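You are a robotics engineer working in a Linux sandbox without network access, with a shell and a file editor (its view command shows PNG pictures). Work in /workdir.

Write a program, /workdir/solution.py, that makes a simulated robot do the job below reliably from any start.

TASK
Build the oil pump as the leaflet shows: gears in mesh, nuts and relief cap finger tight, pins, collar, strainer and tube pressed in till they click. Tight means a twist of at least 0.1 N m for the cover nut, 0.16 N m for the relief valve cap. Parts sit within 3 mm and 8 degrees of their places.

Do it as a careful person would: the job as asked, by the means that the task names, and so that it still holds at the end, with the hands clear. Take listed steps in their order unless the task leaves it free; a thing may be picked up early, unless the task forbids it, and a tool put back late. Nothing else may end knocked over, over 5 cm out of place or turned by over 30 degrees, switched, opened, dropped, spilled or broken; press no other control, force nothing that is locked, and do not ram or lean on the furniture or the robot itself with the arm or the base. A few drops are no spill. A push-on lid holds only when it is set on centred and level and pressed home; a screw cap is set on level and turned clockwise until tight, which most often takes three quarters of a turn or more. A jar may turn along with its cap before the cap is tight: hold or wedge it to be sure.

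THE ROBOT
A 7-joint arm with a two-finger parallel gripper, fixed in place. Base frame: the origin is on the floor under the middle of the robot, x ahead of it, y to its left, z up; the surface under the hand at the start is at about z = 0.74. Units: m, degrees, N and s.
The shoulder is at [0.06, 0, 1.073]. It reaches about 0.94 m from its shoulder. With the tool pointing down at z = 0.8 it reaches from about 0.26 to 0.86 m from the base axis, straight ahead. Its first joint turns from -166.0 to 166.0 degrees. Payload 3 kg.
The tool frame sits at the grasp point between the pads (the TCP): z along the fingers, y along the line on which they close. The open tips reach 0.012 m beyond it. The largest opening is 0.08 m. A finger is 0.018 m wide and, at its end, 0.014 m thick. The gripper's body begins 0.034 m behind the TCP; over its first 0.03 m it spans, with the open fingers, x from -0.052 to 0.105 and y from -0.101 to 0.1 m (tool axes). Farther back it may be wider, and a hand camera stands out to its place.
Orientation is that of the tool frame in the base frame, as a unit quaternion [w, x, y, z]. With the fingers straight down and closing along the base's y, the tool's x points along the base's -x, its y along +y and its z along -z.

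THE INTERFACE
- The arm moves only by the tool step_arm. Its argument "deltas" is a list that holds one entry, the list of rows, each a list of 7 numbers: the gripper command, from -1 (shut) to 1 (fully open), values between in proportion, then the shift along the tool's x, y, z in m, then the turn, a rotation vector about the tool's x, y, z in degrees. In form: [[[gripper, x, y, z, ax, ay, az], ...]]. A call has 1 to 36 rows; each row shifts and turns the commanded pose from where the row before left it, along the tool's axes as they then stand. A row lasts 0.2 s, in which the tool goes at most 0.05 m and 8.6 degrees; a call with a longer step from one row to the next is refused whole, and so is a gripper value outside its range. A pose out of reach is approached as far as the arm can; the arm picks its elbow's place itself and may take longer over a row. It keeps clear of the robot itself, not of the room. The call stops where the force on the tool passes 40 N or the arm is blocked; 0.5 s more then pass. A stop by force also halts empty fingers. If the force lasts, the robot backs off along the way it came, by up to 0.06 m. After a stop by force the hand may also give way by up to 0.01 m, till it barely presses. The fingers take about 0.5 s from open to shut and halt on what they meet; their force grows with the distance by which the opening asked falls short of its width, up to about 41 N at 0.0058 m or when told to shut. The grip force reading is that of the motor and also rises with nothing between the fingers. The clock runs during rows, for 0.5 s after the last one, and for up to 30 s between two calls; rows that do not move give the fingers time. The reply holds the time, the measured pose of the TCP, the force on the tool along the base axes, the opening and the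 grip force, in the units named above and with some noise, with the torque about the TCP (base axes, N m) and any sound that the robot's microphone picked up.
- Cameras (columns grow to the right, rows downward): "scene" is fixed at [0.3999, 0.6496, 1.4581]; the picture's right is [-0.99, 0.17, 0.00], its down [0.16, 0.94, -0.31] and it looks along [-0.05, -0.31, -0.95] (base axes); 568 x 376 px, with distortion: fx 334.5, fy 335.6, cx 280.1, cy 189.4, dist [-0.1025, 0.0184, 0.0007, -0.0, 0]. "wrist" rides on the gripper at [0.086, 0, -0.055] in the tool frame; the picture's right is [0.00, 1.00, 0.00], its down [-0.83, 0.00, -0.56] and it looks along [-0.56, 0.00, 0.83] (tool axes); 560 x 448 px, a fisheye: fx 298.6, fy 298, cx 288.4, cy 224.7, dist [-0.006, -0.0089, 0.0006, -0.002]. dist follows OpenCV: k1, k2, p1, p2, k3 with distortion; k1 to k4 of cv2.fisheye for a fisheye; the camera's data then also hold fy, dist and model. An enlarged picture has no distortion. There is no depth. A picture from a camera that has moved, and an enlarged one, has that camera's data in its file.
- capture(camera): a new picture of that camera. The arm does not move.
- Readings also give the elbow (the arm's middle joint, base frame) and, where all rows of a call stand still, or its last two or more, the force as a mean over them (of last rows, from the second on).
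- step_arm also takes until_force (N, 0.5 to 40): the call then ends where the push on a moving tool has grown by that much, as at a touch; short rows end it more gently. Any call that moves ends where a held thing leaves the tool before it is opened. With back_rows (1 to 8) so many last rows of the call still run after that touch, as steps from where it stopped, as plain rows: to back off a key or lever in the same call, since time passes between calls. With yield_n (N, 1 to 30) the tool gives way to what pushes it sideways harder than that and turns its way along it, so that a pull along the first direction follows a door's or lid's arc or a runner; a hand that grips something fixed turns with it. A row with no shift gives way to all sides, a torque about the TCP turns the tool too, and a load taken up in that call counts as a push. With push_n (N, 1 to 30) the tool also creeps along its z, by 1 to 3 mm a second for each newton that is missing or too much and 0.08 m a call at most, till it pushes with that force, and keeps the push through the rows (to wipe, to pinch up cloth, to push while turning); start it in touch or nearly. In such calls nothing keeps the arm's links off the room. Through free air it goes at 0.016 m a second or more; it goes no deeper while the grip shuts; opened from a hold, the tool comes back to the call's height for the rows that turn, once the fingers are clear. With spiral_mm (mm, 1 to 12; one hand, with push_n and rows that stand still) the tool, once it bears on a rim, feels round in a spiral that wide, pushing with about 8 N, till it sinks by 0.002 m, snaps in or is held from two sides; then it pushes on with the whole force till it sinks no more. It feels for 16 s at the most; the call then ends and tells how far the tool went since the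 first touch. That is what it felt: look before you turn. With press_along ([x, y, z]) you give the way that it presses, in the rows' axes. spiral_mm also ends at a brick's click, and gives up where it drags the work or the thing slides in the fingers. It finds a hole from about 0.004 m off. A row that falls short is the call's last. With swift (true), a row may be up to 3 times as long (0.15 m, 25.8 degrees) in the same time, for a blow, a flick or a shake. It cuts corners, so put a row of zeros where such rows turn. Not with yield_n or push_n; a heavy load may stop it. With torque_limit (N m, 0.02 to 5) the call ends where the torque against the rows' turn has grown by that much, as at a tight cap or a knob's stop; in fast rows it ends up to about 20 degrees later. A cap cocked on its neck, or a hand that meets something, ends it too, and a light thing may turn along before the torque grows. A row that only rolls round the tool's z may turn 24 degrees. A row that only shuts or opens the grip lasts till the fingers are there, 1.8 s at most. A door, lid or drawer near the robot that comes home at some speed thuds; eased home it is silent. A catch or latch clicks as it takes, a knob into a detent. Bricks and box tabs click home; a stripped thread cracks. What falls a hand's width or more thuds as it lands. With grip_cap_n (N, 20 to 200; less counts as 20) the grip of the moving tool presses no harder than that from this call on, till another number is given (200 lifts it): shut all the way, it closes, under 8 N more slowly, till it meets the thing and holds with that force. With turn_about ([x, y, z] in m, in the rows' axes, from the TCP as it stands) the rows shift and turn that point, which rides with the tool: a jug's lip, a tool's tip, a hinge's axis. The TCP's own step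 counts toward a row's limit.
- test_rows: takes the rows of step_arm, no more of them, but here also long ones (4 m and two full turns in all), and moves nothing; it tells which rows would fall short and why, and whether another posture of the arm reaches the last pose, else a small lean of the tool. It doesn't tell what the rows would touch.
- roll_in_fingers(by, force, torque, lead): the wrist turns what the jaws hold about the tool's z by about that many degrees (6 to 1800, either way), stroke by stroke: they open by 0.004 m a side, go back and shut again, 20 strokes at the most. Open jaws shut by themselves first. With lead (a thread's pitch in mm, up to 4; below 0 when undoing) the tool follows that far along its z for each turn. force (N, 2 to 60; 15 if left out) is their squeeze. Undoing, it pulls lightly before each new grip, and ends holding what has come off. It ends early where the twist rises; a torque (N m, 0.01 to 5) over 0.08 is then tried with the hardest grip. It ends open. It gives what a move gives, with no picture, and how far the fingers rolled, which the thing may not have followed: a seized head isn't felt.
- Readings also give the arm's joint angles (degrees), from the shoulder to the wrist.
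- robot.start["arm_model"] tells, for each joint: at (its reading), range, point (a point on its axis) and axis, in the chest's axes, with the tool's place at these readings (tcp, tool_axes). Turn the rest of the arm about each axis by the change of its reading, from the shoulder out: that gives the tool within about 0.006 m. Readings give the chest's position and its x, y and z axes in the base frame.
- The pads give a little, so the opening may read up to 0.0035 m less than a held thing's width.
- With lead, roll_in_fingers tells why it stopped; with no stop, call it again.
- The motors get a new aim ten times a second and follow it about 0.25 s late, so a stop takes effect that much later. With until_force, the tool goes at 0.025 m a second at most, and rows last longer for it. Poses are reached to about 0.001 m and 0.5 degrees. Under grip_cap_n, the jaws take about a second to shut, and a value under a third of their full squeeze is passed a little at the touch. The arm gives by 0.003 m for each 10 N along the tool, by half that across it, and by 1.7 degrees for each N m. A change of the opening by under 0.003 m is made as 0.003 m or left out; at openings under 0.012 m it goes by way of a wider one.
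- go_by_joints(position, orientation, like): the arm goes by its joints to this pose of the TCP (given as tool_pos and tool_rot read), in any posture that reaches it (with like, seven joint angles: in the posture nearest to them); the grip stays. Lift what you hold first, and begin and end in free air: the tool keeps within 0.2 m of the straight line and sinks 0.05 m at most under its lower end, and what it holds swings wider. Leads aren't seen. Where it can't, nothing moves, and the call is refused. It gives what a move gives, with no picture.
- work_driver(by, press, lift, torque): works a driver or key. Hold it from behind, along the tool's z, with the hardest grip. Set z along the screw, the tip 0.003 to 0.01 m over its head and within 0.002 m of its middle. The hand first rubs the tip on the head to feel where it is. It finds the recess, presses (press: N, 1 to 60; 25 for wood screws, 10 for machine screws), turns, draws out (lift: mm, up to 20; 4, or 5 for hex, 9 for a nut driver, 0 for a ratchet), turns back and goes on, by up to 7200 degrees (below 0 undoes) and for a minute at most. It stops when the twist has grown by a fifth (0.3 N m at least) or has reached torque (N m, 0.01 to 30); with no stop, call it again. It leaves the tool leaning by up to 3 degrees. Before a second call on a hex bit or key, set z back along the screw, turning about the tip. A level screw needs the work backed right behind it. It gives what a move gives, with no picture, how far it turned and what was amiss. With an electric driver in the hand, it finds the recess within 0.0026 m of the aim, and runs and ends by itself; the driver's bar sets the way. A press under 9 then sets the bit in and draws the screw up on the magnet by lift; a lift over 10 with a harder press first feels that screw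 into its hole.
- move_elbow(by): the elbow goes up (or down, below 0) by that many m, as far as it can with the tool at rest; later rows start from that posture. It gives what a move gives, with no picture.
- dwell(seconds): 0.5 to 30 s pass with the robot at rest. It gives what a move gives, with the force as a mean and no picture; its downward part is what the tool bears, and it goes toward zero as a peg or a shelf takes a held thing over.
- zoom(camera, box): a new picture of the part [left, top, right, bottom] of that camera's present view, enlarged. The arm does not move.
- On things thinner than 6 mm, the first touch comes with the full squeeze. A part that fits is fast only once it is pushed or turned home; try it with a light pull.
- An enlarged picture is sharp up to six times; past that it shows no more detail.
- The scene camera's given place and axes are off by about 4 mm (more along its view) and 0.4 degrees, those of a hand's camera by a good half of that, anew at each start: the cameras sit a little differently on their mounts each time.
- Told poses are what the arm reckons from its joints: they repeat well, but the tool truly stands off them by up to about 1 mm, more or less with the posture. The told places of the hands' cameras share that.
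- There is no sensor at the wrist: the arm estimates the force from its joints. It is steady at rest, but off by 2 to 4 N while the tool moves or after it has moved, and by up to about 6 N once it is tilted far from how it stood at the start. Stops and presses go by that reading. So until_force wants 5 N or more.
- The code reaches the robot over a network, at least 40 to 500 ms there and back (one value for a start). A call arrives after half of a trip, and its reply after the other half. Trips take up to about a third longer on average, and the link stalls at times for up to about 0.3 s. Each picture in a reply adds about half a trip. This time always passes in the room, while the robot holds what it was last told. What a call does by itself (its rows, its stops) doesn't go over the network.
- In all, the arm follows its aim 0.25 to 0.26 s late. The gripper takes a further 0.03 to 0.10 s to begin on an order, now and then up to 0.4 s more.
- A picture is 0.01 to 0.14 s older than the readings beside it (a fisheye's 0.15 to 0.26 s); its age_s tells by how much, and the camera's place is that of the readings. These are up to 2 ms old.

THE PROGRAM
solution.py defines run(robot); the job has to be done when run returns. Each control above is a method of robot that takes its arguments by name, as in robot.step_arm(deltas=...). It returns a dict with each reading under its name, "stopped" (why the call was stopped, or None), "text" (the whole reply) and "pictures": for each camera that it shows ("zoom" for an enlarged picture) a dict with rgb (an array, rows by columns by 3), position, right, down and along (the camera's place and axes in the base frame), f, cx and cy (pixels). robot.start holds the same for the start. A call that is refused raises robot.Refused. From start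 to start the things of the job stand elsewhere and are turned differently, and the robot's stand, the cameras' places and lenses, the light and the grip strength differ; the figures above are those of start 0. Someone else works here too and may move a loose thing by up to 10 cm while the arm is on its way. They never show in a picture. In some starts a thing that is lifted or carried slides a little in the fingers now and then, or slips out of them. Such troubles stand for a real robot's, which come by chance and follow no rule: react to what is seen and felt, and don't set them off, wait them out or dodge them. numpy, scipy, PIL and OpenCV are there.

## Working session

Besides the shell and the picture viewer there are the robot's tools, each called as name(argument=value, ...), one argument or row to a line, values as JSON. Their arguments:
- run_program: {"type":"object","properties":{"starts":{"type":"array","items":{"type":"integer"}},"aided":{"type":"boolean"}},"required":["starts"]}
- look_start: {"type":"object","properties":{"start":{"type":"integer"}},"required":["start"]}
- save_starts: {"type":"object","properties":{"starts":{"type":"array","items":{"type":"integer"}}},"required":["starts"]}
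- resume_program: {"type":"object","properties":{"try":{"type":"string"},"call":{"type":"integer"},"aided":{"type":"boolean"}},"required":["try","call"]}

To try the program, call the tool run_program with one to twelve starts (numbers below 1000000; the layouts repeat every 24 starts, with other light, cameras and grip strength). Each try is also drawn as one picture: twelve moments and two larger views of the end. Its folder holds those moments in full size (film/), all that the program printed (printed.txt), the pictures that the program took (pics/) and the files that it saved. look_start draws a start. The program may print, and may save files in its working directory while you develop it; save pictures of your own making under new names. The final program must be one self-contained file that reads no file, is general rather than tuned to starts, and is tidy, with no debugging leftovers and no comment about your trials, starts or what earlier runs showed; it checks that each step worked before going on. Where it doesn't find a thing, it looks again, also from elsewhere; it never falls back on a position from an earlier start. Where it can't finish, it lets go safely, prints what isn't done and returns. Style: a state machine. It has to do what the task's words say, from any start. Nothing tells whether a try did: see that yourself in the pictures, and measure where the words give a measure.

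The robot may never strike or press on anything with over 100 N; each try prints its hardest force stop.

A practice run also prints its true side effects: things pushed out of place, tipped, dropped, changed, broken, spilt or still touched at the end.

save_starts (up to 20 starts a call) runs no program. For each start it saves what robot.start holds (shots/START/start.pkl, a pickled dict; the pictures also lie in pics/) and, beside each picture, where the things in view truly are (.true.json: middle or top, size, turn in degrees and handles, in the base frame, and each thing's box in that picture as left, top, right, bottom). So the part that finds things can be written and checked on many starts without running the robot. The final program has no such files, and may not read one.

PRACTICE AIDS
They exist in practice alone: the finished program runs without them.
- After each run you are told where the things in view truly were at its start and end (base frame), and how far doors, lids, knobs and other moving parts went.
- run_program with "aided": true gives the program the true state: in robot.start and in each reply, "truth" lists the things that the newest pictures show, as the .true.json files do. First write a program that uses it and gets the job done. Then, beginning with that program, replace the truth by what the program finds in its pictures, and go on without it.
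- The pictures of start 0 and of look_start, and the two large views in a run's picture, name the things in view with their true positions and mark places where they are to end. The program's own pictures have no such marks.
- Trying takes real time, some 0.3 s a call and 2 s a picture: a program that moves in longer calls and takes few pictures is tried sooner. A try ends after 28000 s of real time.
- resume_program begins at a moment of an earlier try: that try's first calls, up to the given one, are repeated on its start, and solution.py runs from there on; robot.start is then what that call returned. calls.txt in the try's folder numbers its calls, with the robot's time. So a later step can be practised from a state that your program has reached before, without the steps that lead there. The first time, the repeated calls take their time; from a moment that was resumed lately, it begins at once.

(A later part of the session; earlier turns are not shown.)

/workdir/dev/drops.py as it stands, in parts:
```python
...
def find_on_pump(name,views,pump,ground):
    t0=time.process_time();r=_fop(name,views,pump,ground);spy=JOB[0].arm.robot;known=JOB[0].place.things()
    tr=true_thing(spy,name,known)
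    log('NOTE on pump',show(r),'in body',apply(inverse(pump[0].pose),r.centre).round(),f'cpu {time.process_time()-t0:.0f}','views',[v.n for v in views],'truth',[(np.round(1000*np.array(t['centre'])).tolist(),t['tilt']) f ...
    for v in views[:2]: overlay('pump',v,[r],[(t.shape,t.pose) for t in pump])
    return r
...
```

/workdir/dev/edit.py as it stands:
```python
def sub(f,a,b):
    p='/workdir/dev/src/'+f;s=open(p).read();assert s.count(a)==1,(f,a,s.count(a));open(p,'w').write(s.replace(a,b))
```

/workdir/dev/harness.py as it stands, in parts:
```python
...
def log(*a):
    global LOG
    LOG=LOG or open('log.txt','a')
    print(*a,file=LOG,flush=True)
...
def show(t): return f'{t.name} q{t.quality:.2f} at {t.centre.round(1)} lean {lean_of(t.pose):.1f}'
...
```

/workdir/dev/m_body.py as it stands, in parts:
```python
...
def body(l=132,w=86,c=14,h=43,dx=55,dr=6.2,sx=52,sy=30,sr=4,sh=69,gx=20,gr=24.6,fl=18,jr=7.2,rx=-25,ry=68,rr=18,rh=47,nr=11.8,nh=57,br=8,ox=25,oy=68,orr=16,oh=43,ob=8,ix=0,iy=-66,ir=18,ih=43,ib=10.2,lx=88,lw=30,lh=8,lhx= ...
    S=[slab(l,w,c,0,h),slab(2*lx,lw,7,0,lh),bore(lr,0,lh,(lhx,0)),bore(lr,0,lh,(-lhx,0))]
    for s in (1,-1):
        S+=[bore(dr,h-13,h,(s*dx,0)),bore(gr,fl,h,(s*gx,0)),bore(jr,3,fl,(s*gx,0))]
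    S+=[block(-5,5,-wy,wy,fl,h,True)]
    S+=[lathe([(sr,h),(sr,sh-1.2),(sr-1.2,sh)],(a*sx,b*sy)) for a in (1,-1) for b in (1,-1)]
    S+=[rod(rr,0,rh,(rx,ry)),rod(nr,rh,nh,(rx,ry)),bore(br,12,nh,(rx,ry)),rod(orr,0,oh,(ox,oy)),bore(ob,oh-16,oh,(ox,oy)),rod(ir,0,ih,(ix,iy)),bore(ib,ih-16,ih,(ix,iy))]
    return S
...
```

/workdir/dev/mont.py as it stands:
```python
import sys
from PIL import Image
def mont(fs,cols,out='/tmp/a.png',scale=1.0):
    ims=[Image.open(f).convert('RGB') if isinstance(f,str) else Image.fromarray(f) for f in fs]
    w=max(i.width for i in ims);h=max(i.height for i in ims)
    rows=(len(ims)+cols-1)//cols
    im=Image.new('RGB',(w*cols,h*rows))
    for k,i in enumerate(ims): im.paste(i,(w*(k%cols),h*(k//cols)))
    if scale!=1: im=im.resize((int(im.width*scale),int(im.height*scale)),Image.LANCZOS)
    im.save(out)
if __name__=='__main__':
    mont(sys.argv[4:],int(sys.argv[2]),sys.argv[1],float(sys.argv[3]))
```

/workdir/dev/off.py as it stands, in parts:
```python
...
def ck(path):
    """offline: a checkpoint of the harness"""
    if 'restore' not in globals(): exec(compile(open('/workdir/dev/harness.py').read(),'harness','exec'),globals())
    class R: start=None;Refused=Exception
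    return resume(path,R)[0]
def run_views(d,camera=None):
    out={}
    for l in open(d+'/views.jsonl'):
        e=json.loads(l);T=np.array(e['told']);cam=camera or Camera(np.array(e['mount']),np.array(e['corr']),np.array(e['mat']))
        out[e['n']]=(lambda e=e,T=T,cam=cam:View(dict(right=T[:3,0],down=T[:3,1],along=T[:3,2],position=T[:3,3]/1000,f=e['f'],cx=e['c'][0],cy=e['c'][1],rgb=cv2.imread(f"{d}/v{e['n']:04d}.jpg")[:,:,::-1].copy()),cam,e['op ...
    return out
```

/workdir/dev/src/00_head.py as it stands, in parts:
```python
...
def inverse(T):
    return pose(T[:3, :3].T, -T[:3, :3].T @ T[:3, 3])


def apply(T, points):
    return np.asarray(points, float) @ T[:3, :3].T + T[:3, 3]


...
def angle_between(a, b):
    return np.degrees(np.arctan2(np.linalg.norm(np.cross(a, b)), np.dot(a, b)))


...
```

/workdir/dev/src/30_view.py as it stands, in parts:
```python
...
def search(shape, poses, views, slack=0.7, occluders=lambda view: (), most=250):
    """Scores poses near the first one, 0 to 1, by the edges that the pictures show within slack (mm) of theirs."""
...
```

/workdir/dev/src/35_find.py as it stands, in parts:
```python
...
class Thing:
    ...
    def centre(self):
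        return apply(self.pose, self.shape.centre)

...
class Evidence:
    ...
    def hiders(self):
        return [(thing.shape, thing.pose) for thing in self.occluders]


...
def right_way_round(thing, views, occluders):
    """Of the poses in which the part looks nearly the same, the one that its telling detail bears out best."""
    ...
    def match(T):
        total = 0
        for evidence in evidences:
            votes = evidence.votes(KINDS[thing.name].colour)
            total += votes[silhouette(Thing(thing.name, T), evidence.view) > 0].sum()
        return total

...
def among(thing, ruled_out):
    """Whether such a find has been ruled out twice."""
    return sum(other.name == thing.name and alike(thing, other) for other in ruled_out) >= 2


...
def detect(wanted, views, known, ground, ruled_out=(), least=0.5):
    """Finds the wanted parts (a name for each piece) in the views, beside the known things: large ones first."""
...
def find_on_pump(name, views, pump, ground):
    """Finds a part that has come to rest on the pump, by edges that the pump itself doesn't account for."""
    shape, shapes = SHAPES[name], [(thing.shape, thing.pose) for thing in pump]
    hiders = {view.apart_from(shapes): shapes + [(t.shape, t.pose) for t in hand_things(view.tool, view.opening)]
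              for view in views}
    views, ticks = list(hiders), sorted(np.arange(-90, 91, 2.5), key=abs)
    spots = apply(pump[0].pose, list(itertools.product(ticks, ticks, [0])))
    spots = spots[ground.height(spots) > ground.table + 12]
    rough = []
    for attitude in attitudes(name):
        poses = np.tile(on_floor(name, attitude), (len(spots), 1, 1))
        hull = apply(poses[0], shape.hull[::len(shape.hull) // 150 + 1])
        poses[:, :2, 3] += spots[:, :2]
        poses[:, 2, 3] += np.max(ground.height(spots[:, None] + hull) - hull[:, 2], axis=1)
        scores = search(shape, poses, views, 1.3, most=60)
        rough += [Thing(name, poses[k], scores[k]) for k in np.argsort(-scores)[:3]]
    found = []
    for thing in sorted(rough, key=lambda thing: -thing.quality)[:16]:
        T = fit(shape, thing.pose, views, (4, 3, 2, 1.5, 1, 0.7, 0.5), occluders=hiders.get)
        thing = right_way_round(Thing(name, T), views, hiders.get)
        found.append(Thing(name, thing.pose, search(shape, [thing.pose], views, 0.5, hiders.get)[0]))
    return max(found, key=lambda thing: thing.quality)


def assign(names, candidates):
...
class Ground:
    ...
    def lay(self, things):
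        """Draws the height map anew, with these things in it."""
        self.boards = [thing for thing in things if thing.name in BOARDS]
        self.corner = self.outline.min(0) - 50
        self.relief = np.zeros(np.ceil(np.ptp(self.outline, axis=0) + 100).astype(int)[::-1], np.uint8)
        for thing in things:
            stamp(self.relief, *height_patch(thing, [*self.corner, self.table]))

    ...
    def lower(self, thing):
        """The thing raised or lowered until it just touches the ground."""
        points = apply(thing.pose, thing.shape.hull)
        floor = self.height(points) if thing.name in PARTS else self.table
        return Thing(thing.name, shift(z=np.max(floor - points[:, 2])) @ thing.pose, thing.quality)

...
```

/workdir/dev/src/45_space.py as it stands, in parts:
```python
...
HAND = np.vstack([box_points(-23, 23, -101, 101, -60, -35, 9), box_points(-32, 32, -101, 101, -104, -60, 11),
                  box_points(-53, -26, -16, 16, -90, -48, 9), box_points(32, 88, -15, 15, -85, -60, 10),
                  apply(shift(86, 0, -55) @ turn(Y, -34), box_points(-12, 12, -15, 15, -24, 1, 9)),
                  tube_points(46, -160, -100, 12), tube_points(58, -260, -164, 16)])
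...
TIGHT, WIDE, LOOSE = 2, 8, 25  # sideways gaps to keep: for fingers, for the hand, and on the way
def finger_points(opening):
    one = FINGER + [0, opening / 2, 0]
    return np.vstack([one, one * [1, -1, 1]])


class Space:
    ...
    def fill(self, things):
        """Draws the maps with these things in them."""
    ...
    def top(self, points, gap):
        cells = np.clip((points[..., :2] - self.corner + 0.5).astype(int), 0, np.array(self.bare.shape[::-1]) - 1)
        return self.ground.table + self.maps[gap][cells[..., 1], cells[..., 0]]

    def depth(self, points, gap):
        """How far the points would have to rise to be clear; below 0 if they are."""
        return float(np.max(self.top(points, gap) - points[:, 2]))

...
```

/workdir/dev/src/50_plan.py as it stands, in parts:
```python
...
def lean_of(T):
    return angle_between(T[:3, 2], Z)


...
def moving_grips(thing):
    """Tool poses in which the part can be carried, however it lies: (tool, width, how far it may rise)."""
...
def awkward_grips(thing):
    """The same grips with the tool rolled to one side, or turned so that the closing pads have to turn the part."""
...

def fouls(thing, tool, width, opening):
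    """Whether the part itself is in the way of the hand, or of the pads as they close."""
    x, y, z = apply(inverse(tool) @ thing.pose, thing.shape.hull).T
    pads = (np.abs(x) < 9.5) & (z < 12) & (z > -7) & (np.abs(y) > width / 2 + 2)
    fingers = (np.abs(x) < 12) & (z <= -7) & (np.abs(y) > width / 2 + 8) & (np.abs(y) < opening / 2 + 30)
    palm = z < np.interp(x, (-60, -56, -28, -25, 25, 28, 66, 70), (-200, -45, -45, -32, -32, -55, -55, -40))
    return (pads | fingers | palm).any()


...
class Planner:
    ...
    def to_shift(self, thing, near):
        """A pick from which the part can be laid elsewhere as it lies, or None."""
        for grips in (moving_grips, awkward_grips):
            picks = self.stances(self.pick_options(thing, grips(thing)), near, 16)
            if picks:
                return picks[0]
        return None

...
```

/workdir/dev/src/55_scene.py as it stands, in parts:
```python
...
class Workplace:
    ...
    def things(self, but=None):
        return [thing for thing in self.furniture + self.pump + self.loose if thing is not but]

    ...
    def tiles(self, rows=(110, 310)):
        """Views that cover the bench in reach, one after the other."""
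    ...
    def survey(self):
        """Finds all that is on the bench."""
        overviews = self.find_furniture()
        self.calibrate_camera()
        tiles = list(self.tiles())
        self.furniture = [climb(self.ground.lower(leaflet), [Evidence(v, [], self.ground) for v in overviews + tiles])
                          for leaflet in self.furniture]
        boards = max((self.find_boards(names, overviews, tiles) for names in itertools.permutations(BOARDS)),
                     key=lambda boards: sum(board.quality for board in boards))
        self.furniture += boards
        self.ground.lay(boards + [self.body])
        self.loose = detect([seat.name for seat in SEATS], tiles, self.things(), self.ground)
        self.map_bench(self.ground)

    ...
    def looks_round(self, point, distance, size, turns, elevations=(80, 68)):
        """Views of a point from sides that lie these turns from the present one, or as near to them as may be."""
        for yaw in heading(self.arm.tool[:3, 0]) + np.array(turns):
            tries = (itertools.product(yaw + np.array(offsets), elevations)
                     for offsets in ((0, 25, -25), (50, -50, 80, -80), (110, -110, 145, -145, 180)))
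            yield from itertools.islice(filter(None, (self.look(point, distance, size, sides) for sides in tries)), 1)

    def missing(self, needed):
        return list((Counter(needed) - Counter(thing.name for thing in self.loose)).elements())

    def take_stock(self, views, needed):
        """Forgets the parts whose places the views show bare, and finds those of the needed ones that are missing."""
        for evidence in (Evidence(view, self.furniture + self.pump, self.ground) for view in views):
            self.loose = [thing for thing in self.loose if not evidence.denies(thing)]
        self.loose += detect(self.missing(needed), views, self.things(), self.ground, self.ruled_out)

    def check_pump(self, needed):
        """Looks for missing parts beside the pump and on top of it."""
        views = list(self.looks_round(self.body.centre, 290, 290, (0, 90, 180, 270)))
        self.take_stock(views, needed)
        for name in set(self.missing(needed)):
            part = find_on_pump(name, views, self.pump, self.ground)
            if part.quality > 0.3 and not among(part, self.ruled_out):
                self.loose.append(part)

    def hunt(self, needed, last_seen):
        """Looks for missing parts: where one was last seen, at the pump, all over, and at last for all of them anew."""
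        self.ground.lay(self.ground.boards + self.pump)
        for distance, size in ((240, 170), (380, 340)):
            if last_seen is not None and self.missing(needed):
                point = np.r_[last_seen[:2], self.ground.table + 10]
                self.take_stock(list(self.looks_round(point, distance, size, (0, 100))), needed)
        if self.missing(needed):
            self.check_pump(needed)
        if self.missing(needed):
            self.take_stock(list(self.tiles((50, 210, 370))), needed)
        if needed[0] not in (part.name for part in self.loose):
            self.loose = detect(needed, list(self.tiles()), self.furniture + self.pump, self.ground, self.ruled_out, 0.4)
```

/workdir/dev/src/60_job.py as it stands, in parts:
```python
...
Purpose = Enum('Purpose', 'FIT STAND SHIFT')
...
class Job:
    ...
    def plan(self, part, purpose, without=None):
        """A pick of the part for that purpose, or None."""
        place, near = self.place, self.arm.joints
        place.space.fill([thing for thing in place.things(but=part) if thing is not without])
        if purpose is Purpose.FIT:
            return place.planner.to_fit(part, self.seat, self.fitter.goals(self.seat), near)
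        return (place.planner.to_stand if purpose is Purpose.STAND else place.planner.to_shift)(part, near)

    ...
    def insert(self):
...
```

```bash
cd /workdir; for r in 50 52 54 58 59; do echo == $r; grep -n "NOTE on pump\|NOTE dropped" runs/027_start$r/log.txt | cut -c1-230 | awk 'NR<=9'; done; ls runs/027_start5*/ck_*drop*; (cd /tmp; timeout 500 python3 /workdir/dev/t_survey.py 026_start27 026_start34 026_start33 2>&1 | cut -c1-400)
```

```text
== 50
133:NOTE dropped idler gear over [50.03 -4.53]
135:NOTE on pump idler gear q0.51 at [548.6 427.2 796.9] lean 0.3 in body [56.  0. 56.] cpu 4 views [289, 292, 295, 298] truth [([548.0, 427.0, 797.0], 0)]
184:NOTE dropped drive gear over [-49.18  11.13]
186:NOTE on pump drive gear q0.27 at [507.4 476.9 791.8] lean 86.2 in body [ -6. -16.  51.] cpu 9 views [408, 411, 414, 417] truth [([507.0, 476.0, 790.0], 81)]
== 52
19:NOTE on pump plunger q0.20 at [316.  519.5 778.4] lean 11.7 in body [  0. -65.  37.] cpu 3 views [69, 72, 75, 78] truth [([124.0, 512.0, 759.0], 0)]
101:NOTE dropped spindle over [61.76  1.52]
185:NOTE dropped nut over [-18.99  18.73]
187:NOTE on pump nut q0.58 at [374.8 444.1 802.8] lean 103.2 in body [-8. 31. 62.] cpu 5 views [482, 485, 488, 491] truth [([374.0, 445.0, 802.0], 105)]
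241:NOTE on pump nut q0.57 at [374.9 444.  803. ] lean 103.1 in body [-8. 31. 62.] cpu 5 views [582, 585, 588, 591] truth [([374.0, 445.0, 802.0], 105)]
253:NOTE on pump nut q0.57 at [374.9 444.  802.4] lean 104.2 in body [-8. 31. 61.] cpu 5 views [607, 610, 613, 616] truth [([374.0, 445.0, 802.0], 105)]
265:NOTE on pump nut q0.58 at [375.  444.1 802.4] lean 103.6 in body [-8. 31. 61.] cpu 5 views [632, 635, 638, 641] truth [([374.0, 445.0, 802.0], 105)]
277:NOTE on pump nut q0.57 at [374.9 444.  802.8] lean 104.1 in body [-8. 31. 62.] cpu 5 views [657, 660, 663, 666] truth [([374.0, 445.0, 802.0], 105)]
289:NOTE on pump nut q0.56 at [374.9 443.9 802.6] lean 102.4 in body [-8. 31. 61.] cpu 5 views [682, 685, 688, 691] truth [([374.0, 445.0, 802.0], 105)]
== 54
150:NOTE dropped drive gear over [ 52.81 -39.01]
223:NOTE dropped nut over [ 32.71 -22.41]
225:NOTE on pump nut q0.66 at [369.8 395.3 792.2] lean 165.3 in body [ 34. -22.  51.] cpu 5 views [523, 526, 529, 532] truth [([370.0, 397.0, 800.0], 0)]
290:NOTE on pump nut q0.68 at [368.3 394.  791.8] lean 159.8 in body [ 33. -24.  51.] cpu 6 views [645, 648, 651, 654] truth [([370.0, 397.0, 800.0], 0)]
302:NOTE on pump nut q0.68 at [369.2 394.6 792.4] lean 163.0 in body [ 34. -23.  52.] cpu 5 views [670, 673, 676, 679] truth [([370.0, 397.0, 800.0], 0)]
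314:NOTE on pump nut q0.68 at [368.7 394.5 792.1] lean 167.5 in body [ 33. -24.  51.] cpu 5 views [695, 698, 701, 704] truth [([370.0, 397.0, 800.0], 0)]
326:NOTE on pump nut q0.68 at [368.6 394.6 791.4] lean 164.7 in body [ 33. -24.  51.] cpu 6 views [720, 723, 726, 729] truth [([370.0, 397.0, 800.0], 0)]
338:NOTE on pump nut q0.64 at [369.  395.4 790.5] lean 173.3 in body [ 33. -23.  50.] cpu 5 views [745, 748, 751, 754] truth [([370.0, 397.0, 800.0], 0)]
350:NOTE on pump nut q0.69 at [368.5 394.  792.2] lean 159.8 in body [ 34. -24.  51.] cpu 6 views [770, 773, 776, 779] truth [([370.0, 397.0, 800.0], 0)]
== 58
19:NOTE on pump nut q0.19 at [427.3 439.4 768.8] lean 103.1 in body [-36.  -5.  28.] cpu 4 views [69, 72, 75, 78] truth [([585.0, 86.0, 746.0], 0)]
51:NOTE dropped pin over [17.88  7.49]
53:NOTE on pump pin q0.22 at [375.5 411.5 768.7] lean 9.6 in body [ 23. -10.  28.] cpu 2 views [195, 198, 201, 204] truth [([382.0, 408.0, 763.0], 107)]
106:NOTE on pump pin q0.26 at [377.1 407.4 762.4] lean 108.8 in body [24. -6. 21.] cpu 2 views [349, 352, 355, 358] truth [([382.0, 408.0, 763.0], 107)]
== 59
50:NOTE dropped pin over [10.94 44.84]
52:NOTE on pump pin q0.18 at [382.8 622.2 805.4] lean 98.8 in body [-24.  60.  64.] cpu 2 views [137, 140, 143, 146] truth [([393.0, 650.0, 751.0], 180)]
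107:NOTE on pump pin q0.16 at [411.  657.5 784.6] lean 70.6 in body [21. 65. 43.] cpu 2 views [291, 294, 297, 300] truth [([393.0, 650.0, 751.0], 180)]
128:NOTE on pump pin q0.18 at [382.8 623.4 804.8] lean 91.5 in body [-23.  61.  64.] cpu 2 views [410, 413, 416, 419] truth [([393.0, 650.0, 751.0], 180)]
149:NOTE on pump pin q0.14 at [411.5 661.  780.5] lean 10.9 in body [24. 67. 39.] cpu 2 views [528, 531, 534, 537] truth [([393.0, 650.0, 751.0], 180)]
170:NOTE on pump pin q0.17 at [410.1 655.4 784.8] lean 85.7 in body [19. 64. 43.] cpu 2 views [646, 649, 652, 655] truth [([393.0, 650.0, 751.0], 180)]
191:NOTE on pump pin q0.16 at [379.2 620.  803.7] lean 92.1 in body [-28.  62.  62.] cpu 2 views [764, 767, 770, 773] truth [([393.0, 650.0, 751.0], 180)]
212:NOTE on pump pin q0.16 at [411.3 657.4 785. ] lean 77.6 in body [22. 64. 44.] cpu 2 views [882, 885, 888, 891] truth [([393.0, 650.0, 751.0], 180)]
233:NOTE on pump pin q0.18 at [412.  660.8 782.4] lean 8.7 in body [25. 66. 41.] cpu 2 views [1000, 1003, 1006, 1009] truth [([393.0, 650.0, 751.0], 180)]
runs/027_start50/ck_0271_drop3.pkl
runs/027_start50/ck_0390_drop4.pkl
runs/027_start51/ck_0175_drop1.pkl
runs/027_start51/ck_0282_drop2.pkl
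runs/027_start51/ck_0412_drop3.pkl
runs/027_start51/ck_0464_drop4.pkl
runs/027_start51/ck_0875_drop12.pkl
runs/027_start51/ck_1035_drop15.pkl
runs/027_start51/ck_1163_drop16.pkl
runs/027_start52/ck_0301_drop2.pkl
runs/027_start52/ck_0464_drop6.pkl
runs/027_start54/ck_0356_drop4.pkl
runs/027_start54/ck_0505_drop6.pkl
runs/027_start54/ck_1095_drop10.pkl
runs/027_start54/ck_1194_drop12.pkl
runs/027_start54/ck_1501_drop16.pkl
runs/027_start58/ck_0177_drop0.pkl
runs/027_start59/ck_0119_drop0.pkl
026_start27 9+31s missing [] board A q0.81 moved 1 board B q0.79 moved 1 ([np.float64(1.6), np.float64(1.6)]) (tube q0.84 tilt 93)
026_start34 10+31s missing [] board A q0.78 moved 1 board B q0.64 moved 519 ([np.float64(1.42), np.float64(0.81)]) (tube q0.69 tilt 93)
026_start33 9+30s missing [] board A q0.73 moved 2 board B q0.76 moved 1 ([np.float64(1.49), np.float64(1.44)]) [drive gear q0.62 d0.8 tilt 0/0] (tube q0.84 tilt 93)
```

```bash
cd /workdir; grep -h "NOTE on pump" runs/027_start5[0-9]/log.txt | wc -l; for r in 50 51 52 54 58 59; do grep "NOTE on pump" runs/027_start$r/log.txt | awk -v r=$r '{print r, $0}' | cut -c1-200 | awk '{k=$5 $6; c[k]++; if (c[k]<=2) print}'; done
cat > dev/t_pump.py <<'EOF'
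"""offline test of find_on_pump on saved cases"""
exec(open('/workdir/dev/off.py').read())
import re
cases=[]
for d in sorted(glob.glob('/workdir/runs/027_start5*')):
    if not os.path.exists(d+'/log.txt'): continue
    seen=Counter()
    for l in open(d+'/log.txt'):
        m=re.match(r'NOTE on pump (.*?) q.*views (\[.*?\]) truth (.*)',l)
        if m:
            name,views,tr=m[1],eval(m[2]),eval(m[3]);key=(name,str(tr))
            seen[key]+=1
            if seen[key]<=2: cases.append((d,name,views,tr))
sel=[int(a) for a in sys.argv[1:]] or range(len(cases))
for k in sel:
    d,name,ns,tr=cases[k]
    cks=sorted(glob.glob(d+'/ck_*.pkl'));c=[f for f in cks if int(os.path.basename(f)[3:7])<=ns[0]] or cks[:1]
    job=ck(c[-1]);p=job.place
    if int(os.path.basename(c[-1])[3:7])>ns[0]: p.fitted=[]
    p.ground.lay(p.ground.boards+p.pump);V=run_views(d,job.arm.camera);V=[V[n]() for n in ns];t0=time.process_time()
    r=find_on_pump(name,V,p.pump,p.ground)
    e=min([(np.linalg.norm(np.array(t[0])+[0,0,1]-r.centre),t[1]) for t in tr] or [(999,0)])
    print(k,d[-7:],name,ns[0],f'q {r.quality:.2f} err {e[0]:.1f} tilt {lean_of(r.pose):.0f}/{e[1]} sunk {(p.ground.lower(r).centre-r.centre)[2]:.1f} cpu {time.process_time()-t0:.0f}',flush=True)
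EOF
cd /tmp; timeout 560 python3 /workdir/dev/t_pump.py
```

```text
77
50 NOTE on pump idler gear q0.51 at [548.6 427.2 796.9] lean 0.3 in body [56.  0. 56.] cpu 4 views [289, 292, 295, 298] truth [([548.0, 427.0, 797.0], 0)]
50 NOTE on pump drive gear q0.27 at [507.4 476.9 791.8] lean 86.2 in body [ -6. -16.  51.] cpu 9 views [408, 411, 414, 417] truth [([507.0, 476.0, 790.0], 81)]
51 NOTE on pump spindle q0.38 at [376.2 418.5 781. ] lean 110.4 in body [-23.  -5.  40.] cpu 2 views [300, 303, 306, 309] truth [([377.0, 419.0, 778.0], 55)]
52 NOTE on pump plunger q0.20 at [316.  519.5 778.4] lean 11.7 in body [  0. -65.  37.] cpu 3 views [69, 72, 75, 78] truth [([124.0, 512.0, 759.0], 0)]
52 NOTE on pump nut q0.58 at [374.8 444.1 802.8] lean 103.2 in body [-8. 31. 62.] cpu 5 views [482, 485, 488, 491] truth [([374.0, 445.0, 802.0], 105)]
52 NOTE on pump nut q0.57 at [374.9 444.  803. ] lean 103.1 in body [-8. 31. 62.] cpu 5 views [582, 585, 588, 591] truth [([374.0, 445.0, 802.0], 105)]
52 NOTE on pump nut q0.57 at [374.9 444.  802.4] lean 104.2 in body [-8. 31. 61.] cpu 5 views [607, 610, 613, 616] truth [([374.0, 445.0, 802.0], 105)]
52 NOTE on pump nut q0.58 at [375.  444.1 802.4] lean 103.6 in body [-8. 31. 61.] cpu 5 views [632, 635, 638, 641] truth [([374.0, 445.0, 802.0], 105)]
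52 NOTE on pump nut q0.56 at [374.9 443.9 802.6] lean 102.4 in body [-8. 31. 61.] cpu 5 views [682, 685, 688, 691] truth [([374.0, 445.0, 802.0], 105)]
52 NOTE on pump nut q0.56 at [375. 444. 802.] lean 102.8 in body [-8. 31. 61.] cpu 5 views [732, 735, 738, 741] truth [([374.0, 445.0, 802.0], 105)]
52 NOTE on pump nut q0.59 at [374.9 444.2 803.1] lean 102.8 in body [-8. 31. 62.] cpu 5 views [782, 785, 788, 791] truth [([374.0, 445.0, 802.0], 105)]
52 NOTE on pump nut q0.59 at [374.9 444.  802.8] lean 102.5 in body [-8. 31. 62.] cpu 5 views [1082, 1085, 1088, 1091] truth [([374.0, 445.0, 802.0], 105)]
52 NOTE on pump nut q0.55 at [375.1 444.1 802.6] lean 103.9 in body [-8. 31. 61.] cpu 5 views [1182, 1185, 1188, 1191] truth [([374.0, 445.0, 802.0], 105)]
54 NOTE on pump nut q0.66 at [369.8 395.3 792.2] lean 165.3 in body [ 34. -22.  51.] cpu 5 views [523, 526, 529, 532] truth [([370.0, 397.0, 800.0], 0)]
54 NOTE on pump nut q0.68 at [368.3 394.  791.8] lean 159.8 in body [ 33. -24.  51.] cpu 6 views [645, 648, 651, 654] truth [([370.0, 397.0, 800.0], 0)]
54 NOTE on pump nut q0.68 at [369.2 394.6 792.4] lean 163.0 in body [ 34. -23.  52.] cpu 5 views [670, 673, 676, 679] truth [([370.0, 397.0, 800.0], 0)]
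54 NOTE on pump nut q0.64 at [369.  395.4 790.5] lean 173.3 in body [ 33. -23.  50.] cpu 5 views [745, 748, 751, 754] truth [([370.0, 397.0, 800.0], 0)]
54 NOTE on pump nut q0.69 at [368.5 394.  792.2] lean 159.8 in body [ 34. -24.  51.] cpu 6 views [770, 773, 776, 779] truth [([370.0, 397.0, 800.0], 0)]
54 NOTE on pump nut q0.66 at [368.  394.1 792.8] lean 158.3 in body [ 33. -24.  52.] cpu 5 views [795, 798, 801, 804] truth [([370.0, 397.0, 800.0], 0)]
54 NOTE on pump nut q0.69 at [368.6 393.9 791.2] lean 161.1 in body [ 34. -24.  50.] cpu 5 views [845, 848, 851, 854] truth [([370.0, 397.0, 800.0], 0)]
54 NOTE on pump nut q0.70 at [368.3 394.3 791.8] lean 161.2 in body [ 33. -24.  51.] cpu 5 views [870, 873, 876, 879] truth [([370.0, 397.0, 800.0], 0)]
54 NOTE on pump nut q0.65 at [368.7 395.9 801. ] lean 2.7 in body [ 32. -23.  60.] cpu 5 views [1045, 1048, 1051, 1054] truth [([370.0, 397.0, 800.0], 0)]
54 NOTE on pump plunger q0.44 at [405. 445. 805.] lean 0.6 in body [23. 38. 64.] cpu 4 views [1113, 1116, 1119, 1122] truth [([406.0, 446.0, 805.0], 0)]
54 NOTE on pump cap q0.64 at [381.1 480.3 812.6] lean 16.5 in body [-19.  46.  72.] cpu 5 views [1212, 1215, 1218, 1221] truth [([383.0, 482.0, 812.0], 26)]
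58 NOTE on pump nut q0.19 at [427.3 439.4 768.8] lean 103.1 in body [-36.  -5.  28.] cpu 4 views [69, 72, 75, 78] truth [([585.0, 86.0, 746.0], 0)]
58 NOTE on pump pin q0.22 at [375.5 411.5 768.7] lean 9.6 in body [ 23. -10.  28.] cpu 2 views [195, 198, 201, 204] truth [([382.0, 408.0, 763.0], 107)]
58 NOTE on pump pin q0.26 at [377.1 407.4 762.4] lean 108.8 in body [24. -6. 21.] cpu 2 views [349, 352, 355, 358] truth [([382.0, 408.0, 763.0], 107)]
59 NOTE on pump pin q0.18 at [382.8 622.2 805.4] lean 98.8 in body [-24.  60.  64.] cpu 2 views [137, 140, 143, 146] truth [([393.0, 650.0, 751.0], 180)]
59 NOTE on pump pin q0.16 at [411.  657.5 784.6] lean 70.6 in body [21. 65. 43.] cpu 2 views [291, 294, 297, 300] truth [([393.0, 650.0, 751.0], 180)]
59 NOTE on pump pin q0.18 at [382.8 623.4 804.8] lean 91.5 in body [-23.  61.  64.] cpu 2 views [410, 413, 416, 419] truth [([393.0, 650.0, 751.0], 180)]
59 NOTE on pump pin q0.14 at [411.5 661.  780.5] lean 10.9 in body [24. 67. 39.] cpu 2 views [528, 531, 534, 537] truth [([393.0, 650.0, 751.0], 180)]
59 NOTE on pump pin q0.17 at [410.1 655.4 784.8] lean 85.7 in body [19. 64. 43.] cpu 2 views [646, 649, 652, 655] truth [([393.0, 650.0, 751.0], 180)]
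59 NOTE on pump pin q0.16 at [379.2 620.  803.7] lean 92.1 in body [-28.  62.  62.] cpu 2 views [764, 767, 770, 773] truth [([393.0, 650.0, 751.0], 180)]
59 NOTE on pump pin q0.14 at [388.6 627.1 806.5] lean 93.8 in body [-16.  60.  65.] cpu 2 views [1118, 1121, 1124, 1127] truth [([393.0, 650.0, 751.0], 180)]
59 NOTE on pump pin q0.17 at [411.8 661.1 781.8] lean 7.4 in body [25. 67. 41.] cpu 2 views [1354, 1357, 1360, 1363] truth [([393.0, 650.0, 751.0], 180)]
0 start50 idler gear 289 q 0.51 err 1.3 tilt 0/0 sunk -0.4 cpu 4
1 start50 drive gear 408 q 0.27 err 2.5 tilt 86/81 sunk 4.8 cpu 10
2 start51 spindle 300 q 0.39 err 2.2 tilt 110/55 sunk 3.7 cpu 3
3 start52 plunger 69 q 0.20 err 193.1 tilt 10/0 sunk 14.1 cpu 3
4 start52 nut 482 q 0.57 err 1.3 tilt 103/105 sunk -1.0 cpu 3
5 start52 nut 582 q 0.57 err 1.3 tilt 103/105 sunk -1.1 cpu 3
6 start54 nut 523 q 0.66 err 9.0 tilt 165/0 sunk 9.0 cpu 3
7 start54 nut 645 q 0.66 err 10.2 tilt 167/0 sunk 9.9 cpu 4
8 start54 plunger 1113 q 0.44 err 1.7 tilt 1/0 sunk -0.1 cpu 3
9 start54 cap 1212 q 0.65 err 2.6 tilt 17/26 sunk 1.5 cpu 4
10 start58 nut 69 q 0.22 err 394.7 tilt 100/0 sunk 35.1 cpu 3
11 start58 pin 195 q 0.24 err 4.4 tilt 7/107 sunk 2.6 cpu 2
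12 start58 pin 349 q 0.25 err 5.2 tilt 103/107 sunk 3.1 cpu 2
13 start59 pin 137 q 0.18 err 61.2 tilt 98/180 sunk -0.5 cpu 2
14 start59 pin 291 q 0.16 err 61.5 tilt 94/180 sunk 0.4 cpu 2
```

```bash
cd /workdir; python3 - <<'EOF'
import sys; sys.path.insert(0,'/workdir/dev')
from edit import sub
sub('35_find.py','''        thing = right_way_round(Thing(name, T), views, hiders.get)
        found.append(Thing(name, thing.pose, search(shape, [thing.pose], views, 0.5, hiders.get)[0]))
    return max(found, key=lambda thing: thing.quality)''','''        thing = right_way_round(Thing(name, T), views, hiders.get)
        sunk = ground.lower(thing).centre[2] - thing.centre[2]
        thing.quality = search(shape, [thing.pose], views, 0.5, hiders.get)[0] * np.interp(sunk, (5, 9), (1, 0.4))
        found.append(thing)
    return max(found, key=lambda thing: thing.quality)''')
sub('35_find.py','''    for thing in sorted(rough, key=lambda thing: -thing.quality)[:16]:
''','''    rough.sort(key=lambda thing: -thing.quality)
    best_of_each_tilt = {round(angle_between(thing.axis, Z)): thing for thing in reversed(rough)}
    for thing in dict.fromkeys([*rough[:16], *best_of_each_tilt.values()]):
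''')
EOF
cat dev/edit.py; cd /tmp; timeout 560 python3 /workdir/dev/t_pump.py
cat > /tmp/t5.py <<'EOF'
exec(open('/workdir/dev/off.py').read())
d='/workdir/runs/027_start52';job=ck(d+'/ck_0565_s9.pkl');p=job.place
print([show(t) for t in p.loose if t.name=='nut'],len(p.fitted))
t=[t for t in p.loose if t.name=='nut'][0];B=inverse(p.body.pose);print(B@t.pose)
p.space.fill(p.things(but=t))
for grips in (moving_grips,awkward_grips):
    res=[]
    for tool,width,give in grips(t):
        o=width+5;f=apply(tool,np.vstack([finger_points(width),finger_points(o)]))
        res.append((max(p.space.depth(f,TIGHT)+1,p.space.depth(apply(tool,HAND),WIDE)+3)-give,p.space.depth(f,TIGHT)+1-give,p.space.depth(apply(tool,HAND),WIDE)+3-give,p.space.depth(apply(tool,HAND),TIGHT)+3-give,width,*(B@tool)[:3,2],*(B@tool)[:3,1]))
    res=np.array(sorted(res));print(res[:8]);print(res[np.argsort(res[:,1])][:5])
EOF
python3 /tmp/t5.py
```

```text
def sub(f,a,b):
    p='/workdir/dev/src/'+f;s=open(p).read();assert s.count(a)==1,(f,a,s.count(a));open(p,'w').write(s.replace(a,b))
0 start50 idler gear 289 q 0.51 err 1.3 tilt 0/0 sunk -0.4 cpu 4
1 start50 drive gear 408 q 0.27 err 2.5 tilt 86/81 sunk 4.8 cpu 9
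2 start51 spindle 300 q 0.39 err 2.2 tilt 110/55 sunk 3.7 cpu 2
3 start52 plunger 69 q 0.17 err 195.0 tilt 3/0 sunk 3.5 cpu 3
4 start52 nut 482 q 0.57 err 1.3 tilt 103/105 sunk -1.0 cpu 4
5 start52 nut 582 q 0.57 err 1.3 tilt 103/105 sunk -1.1 cpu 5
6 start54 nut 523 q 0.64 err 1.9 tilt 2/0 sunk -2.1 cpu 5
7 start54 nut 645 q 0.64 err 2.1 tilt 2/0 sunk -1.7 cpu 5
8 start54 plunger 1113 q 0.44 err 1.7 tilt 1/0 sunk -0.1 cpu 4
9 start54 cap 1212 q 0.65 err 2.6 tilt 17/26 sunk 1.5 cpu 5
10 start58 nut 69 q 0.18 err 323.7 tilt 13/0 sunk -1.5 cpu 4
11 start58 pin 195 q 0.24 err 4.4 tilt 7/107 sunk 2.6 cpu 2
12 start58 pin 349 q 0.25 err 5.2 tilt 103/107 sunk 3.1 cpu 2
13 start59 pin 137 q 0.18 err 61.2 tilt 98/180 sunk -0.5 cpu 2
14 start59 pin 291 q 0.16 err 61.5 tilt 94/180 sunk 0.4 cpu 2
['nut q0.58 at [374.8 444.1 802.8] lean 103.2'] 9
[[ 0.19 -0.63 -0.75 -2.98]
 [-0.13 -0.77  0.62 26.7 ]
 [-0.97 -0.03 -0.23 63.07]
 [ 0.    0.    0.    1.  ]]
[[  2.32   2.32 -20.93 -22.94  11.5   -0.21  -0.55  -0.81  -0.75   0.62  -0.23]
 [  2.72   2.72 -22.8  -24.81  11.5   -0.18  -0.52  -0.83   0.75  -0.62   0.23]
 [  2.99   2.99 -26.28 -28.29  11.5   -0.11  -0.46  -0.88   0.75  -0.62   0.23]
 [  3.13   3.13 -14.1  -21.29  11.5   -0.32  -0.64  -0.7   -0.75   0.62  -0.23]
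 [  3.18   3.18 -26.83 -28.83  11.5   -0.1   -0.45  -0.89  -0.75   0.62  -0.23]
 [  3.46   3.46 -29.68 -31.69  11.5   -0.04  -0.39  -0.92   0.75  -0.62   0.23]
 [  4.27   4.27 -30.63 -32.64  11.5    0.04  -0.3   -0.95  -0.75   0.62  -0.23]
 [  4.27   4.27 -28.73 -32.64  11.5    0.04  -0.3   -0.95   0.75  -0.62   0.23]]
[[  2.32   2.32 -20.93 -22.94  11.5   -0.21  -0.55  -0.81  -0.75   0.62  -0.23]
 [  2.72   2.72 -22.8  -24.81  11.5   -0.18  -0.52  -0.83   0.75  -0.62   0.23]
 [  2.99   2.99 -26.28 -28.29  11.5   -0.11  -0.46  -0.88   0.75  -0.62   0.23]
 [  3.13   3.13 -14.1  -21.29  11.5   -0.32  -0.64  -0.7   -0.75   0.62  -0.23]
 [  3.18   3.18 -26.83 -28.83  11.5   -0.1   -0.45  -0.89  -0.75   0.62  -0.23]]
[[  0.88   0.88 -17.58 -19.59  16.3    0.22  -0.06  -0.97  -0.94   0.26  -0.23]
 [  0.88   0.88 -16.28 -17.28  16.3    0.22  -0.06  -0.97   0.94  -0.26   0.23]
 [  0.94   0.94 -22.39 -24.4   16.3    0.16  -0.26  -0.95  -0.94   0.26  -0.23]
 [  0.94   0.94 -22.39 -24.4   16.3    0.16  -0.26  -0.95   0.94  -0.26   0.23]
 [  1.21   1.21 -23.49 -25.82  11.5    0.06  -0.47  -0.88   0.72  -0.6    0.36]
 [  1.27   1.27  -0.13 -11.08  13.9    0.3    0.08  -0.95  -0.86   0.45  -0.23]
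 [  1.27   1.27  -0.13 -11.08  13.9    0.3    0.08  -0.95   0.86  -0.45   0.23]
 [  1.33   1.33 -20.86 -25.03  13.9   -0.09  -0.58  -0.81  -0.86   0.45  -0.23]]
[[  0.88   0.88 -17.58 -19.59  16.3    0.22  -0.06  -0.97  -0.94   0.26  -0.23]
 [  0.88   0.88 -16.28 -17.28  16.3    0.22  -0.06  -0.97   0.94  -0.26   0.23]
 [  0.94   0.94 -22.39 -24.4   16.3    0.16  -0.26  -0.95  -0.94   0.26  -0.23]
 [  0.94   0.94 -22.39 -24.4   16.3    0.16  -0.26  -0.95   0.94  -0.26   0.23]
 [  1.21   1.21 -23.49 -25.82  11.5    0.06  -0.47  -0.88   0.72  -0.6    0.36]]
```

```bash
cd /workdir; python3 - <<'EOF'
import sys; sys.path.insert(0,'/workdir/dev')
from edit import sub
sub('50_plan.py','''def fouls(thing, tool, width, opening):''','''def shallow_grips(thing):
    """All of these grips, even where the pads get no more than the part's top."""
    for tool, width, give in itertools.chain(moving_grips(thing), awkward_grips(thing)):
        yield tool, width, give + 3


def fouls(thing, tool, width, opening):''')
sub('50_plan.py','for grips in (moving_grips, awkward_grips):','for grips in (moving_grips, awkward_grips, shallow_grips):')
sub('55_scene.py','''        """Looks for missing parts beside the pump and on top of it."""
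        views = list(self.looks_round(self.body.centre, 290, 290, (0, 90, 180, 270)))
        self.take_stock(views, needed)
        for name in set(self.missing(needed)):
            part = find_on_pump(name, views, self.pump, self.ground)
            if part.quality > 0.3 and not among(part, self.ruled_out):
                self.loose.append(part)
''','''        """Looks for missing parts beside the pump and on top of it; gives what may lie on it, however doubtful."""
        views = list(self.looks_round(self.body.centre, 290, 290, (0, 90, 180, 270)))
        self.take_stock(views, needed)
        finds = [find_on_pump(name, views, self.pump, self.ground) for name in sorted(set(self.missing(needed)))]
        finds = [part for part in finds if part.quality > 0.2 and not among(part, self.ruled_out)]
        self.loose += [part for part in finds if part.quality > 0.3]
        return finds
''')
sub('55_scene.py','''        if self.missing(needed):
            self.check_pump(needed)
''','''        on_pump = self.check_pump(needed) if self.missing(needed) else []
''')
sub('55_scene.py','''            self.loose = detect(needed, list(self.tiles()), self.furniture + self.pump, self.ground, self.ruled_out, 0.4)
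''','''            tiles = list(self.tiles())
            self.loose = detect(needed, tiles, self.furniture + self.pump, self.ground, self.ruled_out, least=0.4)
            self.loose += [part for part in on_pump if part.name in self.missing(needed)]
''')
EOF
cat >> /tmp/t5.py <<'EOF'
t0=time.time();print(job.plan(t,Purpose.SHIFT),time.time()-t0)
EOF
(cd /tmp; python3 /tmp/t5.py | tail -9); awk 'length>120 {print FILENAME":"FNR": "$0}' dev/src/*.py
```

```text
 [  0.94   0.94 -22.39 -24.4   16.3    0.16  -0.26  -0.95   0.94  -0.26   0.23]
 [  1.21   1.21 -23.49 -25.82  11.5    0.06  -0.47  -0.88   0.72  -0.6    0.36]]
Stance(tool=array([[  0.18,  -0.93,  -0.32, 375.75],
       [ -0.89,  -0.29,   0.34, 443.12],
       [ -0.41,   0.23,  -0.88, 815.71],
       [  0.  ,   0.  ,   0.  ,   1.  ]]), joints=array([ 38.44,  26.12,  11.83, 126.51,  44.79,  33.33, -94.61]), cost=np.float64(2.636609108232984), hold=Hold(name='nut', pose=array([[ 0.36, -0.86,  0.37,  1.99],
       [-0.01, -0.4 , -0.92,  3.36],
       [ 0.93,  0.33, -0.15, 12.91],
       [ 0.  ,  0.  ,  0.  ,  1.  ]]), width=16.3, clear=25.3)) 0.8586058616638184
dev/src/10_shape.py:78:         real &= ~(self.contains(points + 2 * voxel * (first - second)) | self.contains(points + 2 * voxel * (second - first))
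dev/src/30_view.py:76:         core = self.shows('grey') & (self.shade < -0.35) if colour == 'black' else self.colours == list(HUES).index(colour)
dev/src/30_view.py:279:     poses = nearby(T, apply(T, shape.centre), (reach, reach, 0, 0, 0, spin), (step, step, 1, 1, 1, 60 * step / shape.radius))
dev/src/35_find.py:138:     """Rough poses for such a thing, one for each tilt at each patch of its colour that no two rival views show better."""
dev/src/35_find.py:171:     if thing.name not in PARTS or np.ptp(ground.height(apply(thing.pose, 1.2 * thing.shape.hull - 0.2 * thing.shape.centre))) == 0:
dev/src/35_find.py:176:         if not any(angle_between(rest.axis, other.axis) < 6 and abs(rest.centre[2] - other.centre[2]) < 3 for other in rests):
dev/src/35_find.py:190:             shades.append(np.median(cut(evidence.view.shade, origin, size)[mask * cut(evidence.open, origin, size) > 0]))
dev/src/35_find.py:213:     evidences = sorted(evidences, key=lambda e: -e.view.scale(thing.centre) * max(e.view.margin(thing.centre), 1) ** 0.3)
dev/src/35_find.py:228:     rest = judge(Thing(thing.name, fit(shape, rest.pose, views, reaches[1:], RESTING, occluders=hiders.get)), evidences[:4])
dev/src/45_space.py:33:     """Height maps of the bench with all that is on it, widened by each gap; things not yet found may be unknown mm high."""
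dev/src/50_plan.py:251:             goals = [(cost, goal) for cost, goal in goals if self.space.top(apply(goal, hull), WIDE).max() == ground.table
dev/src/55_scene.py:116:         views += [self.overview(middle + side * along) for side in sorted((-240, 0, 280), key=lambda side: np.linalg.norm(
dev/src/57_hand.py:99:                 stance = best_stance(sorted(spots, key=lambda spot: np.linalg.norm(spot - (stance.tool @ before)[:3, 3])))
dev/src/58_fit.py:108:         """Turns the nut or cap down from that height; tells whether it came up tight, and again under the hardest grip."""
```

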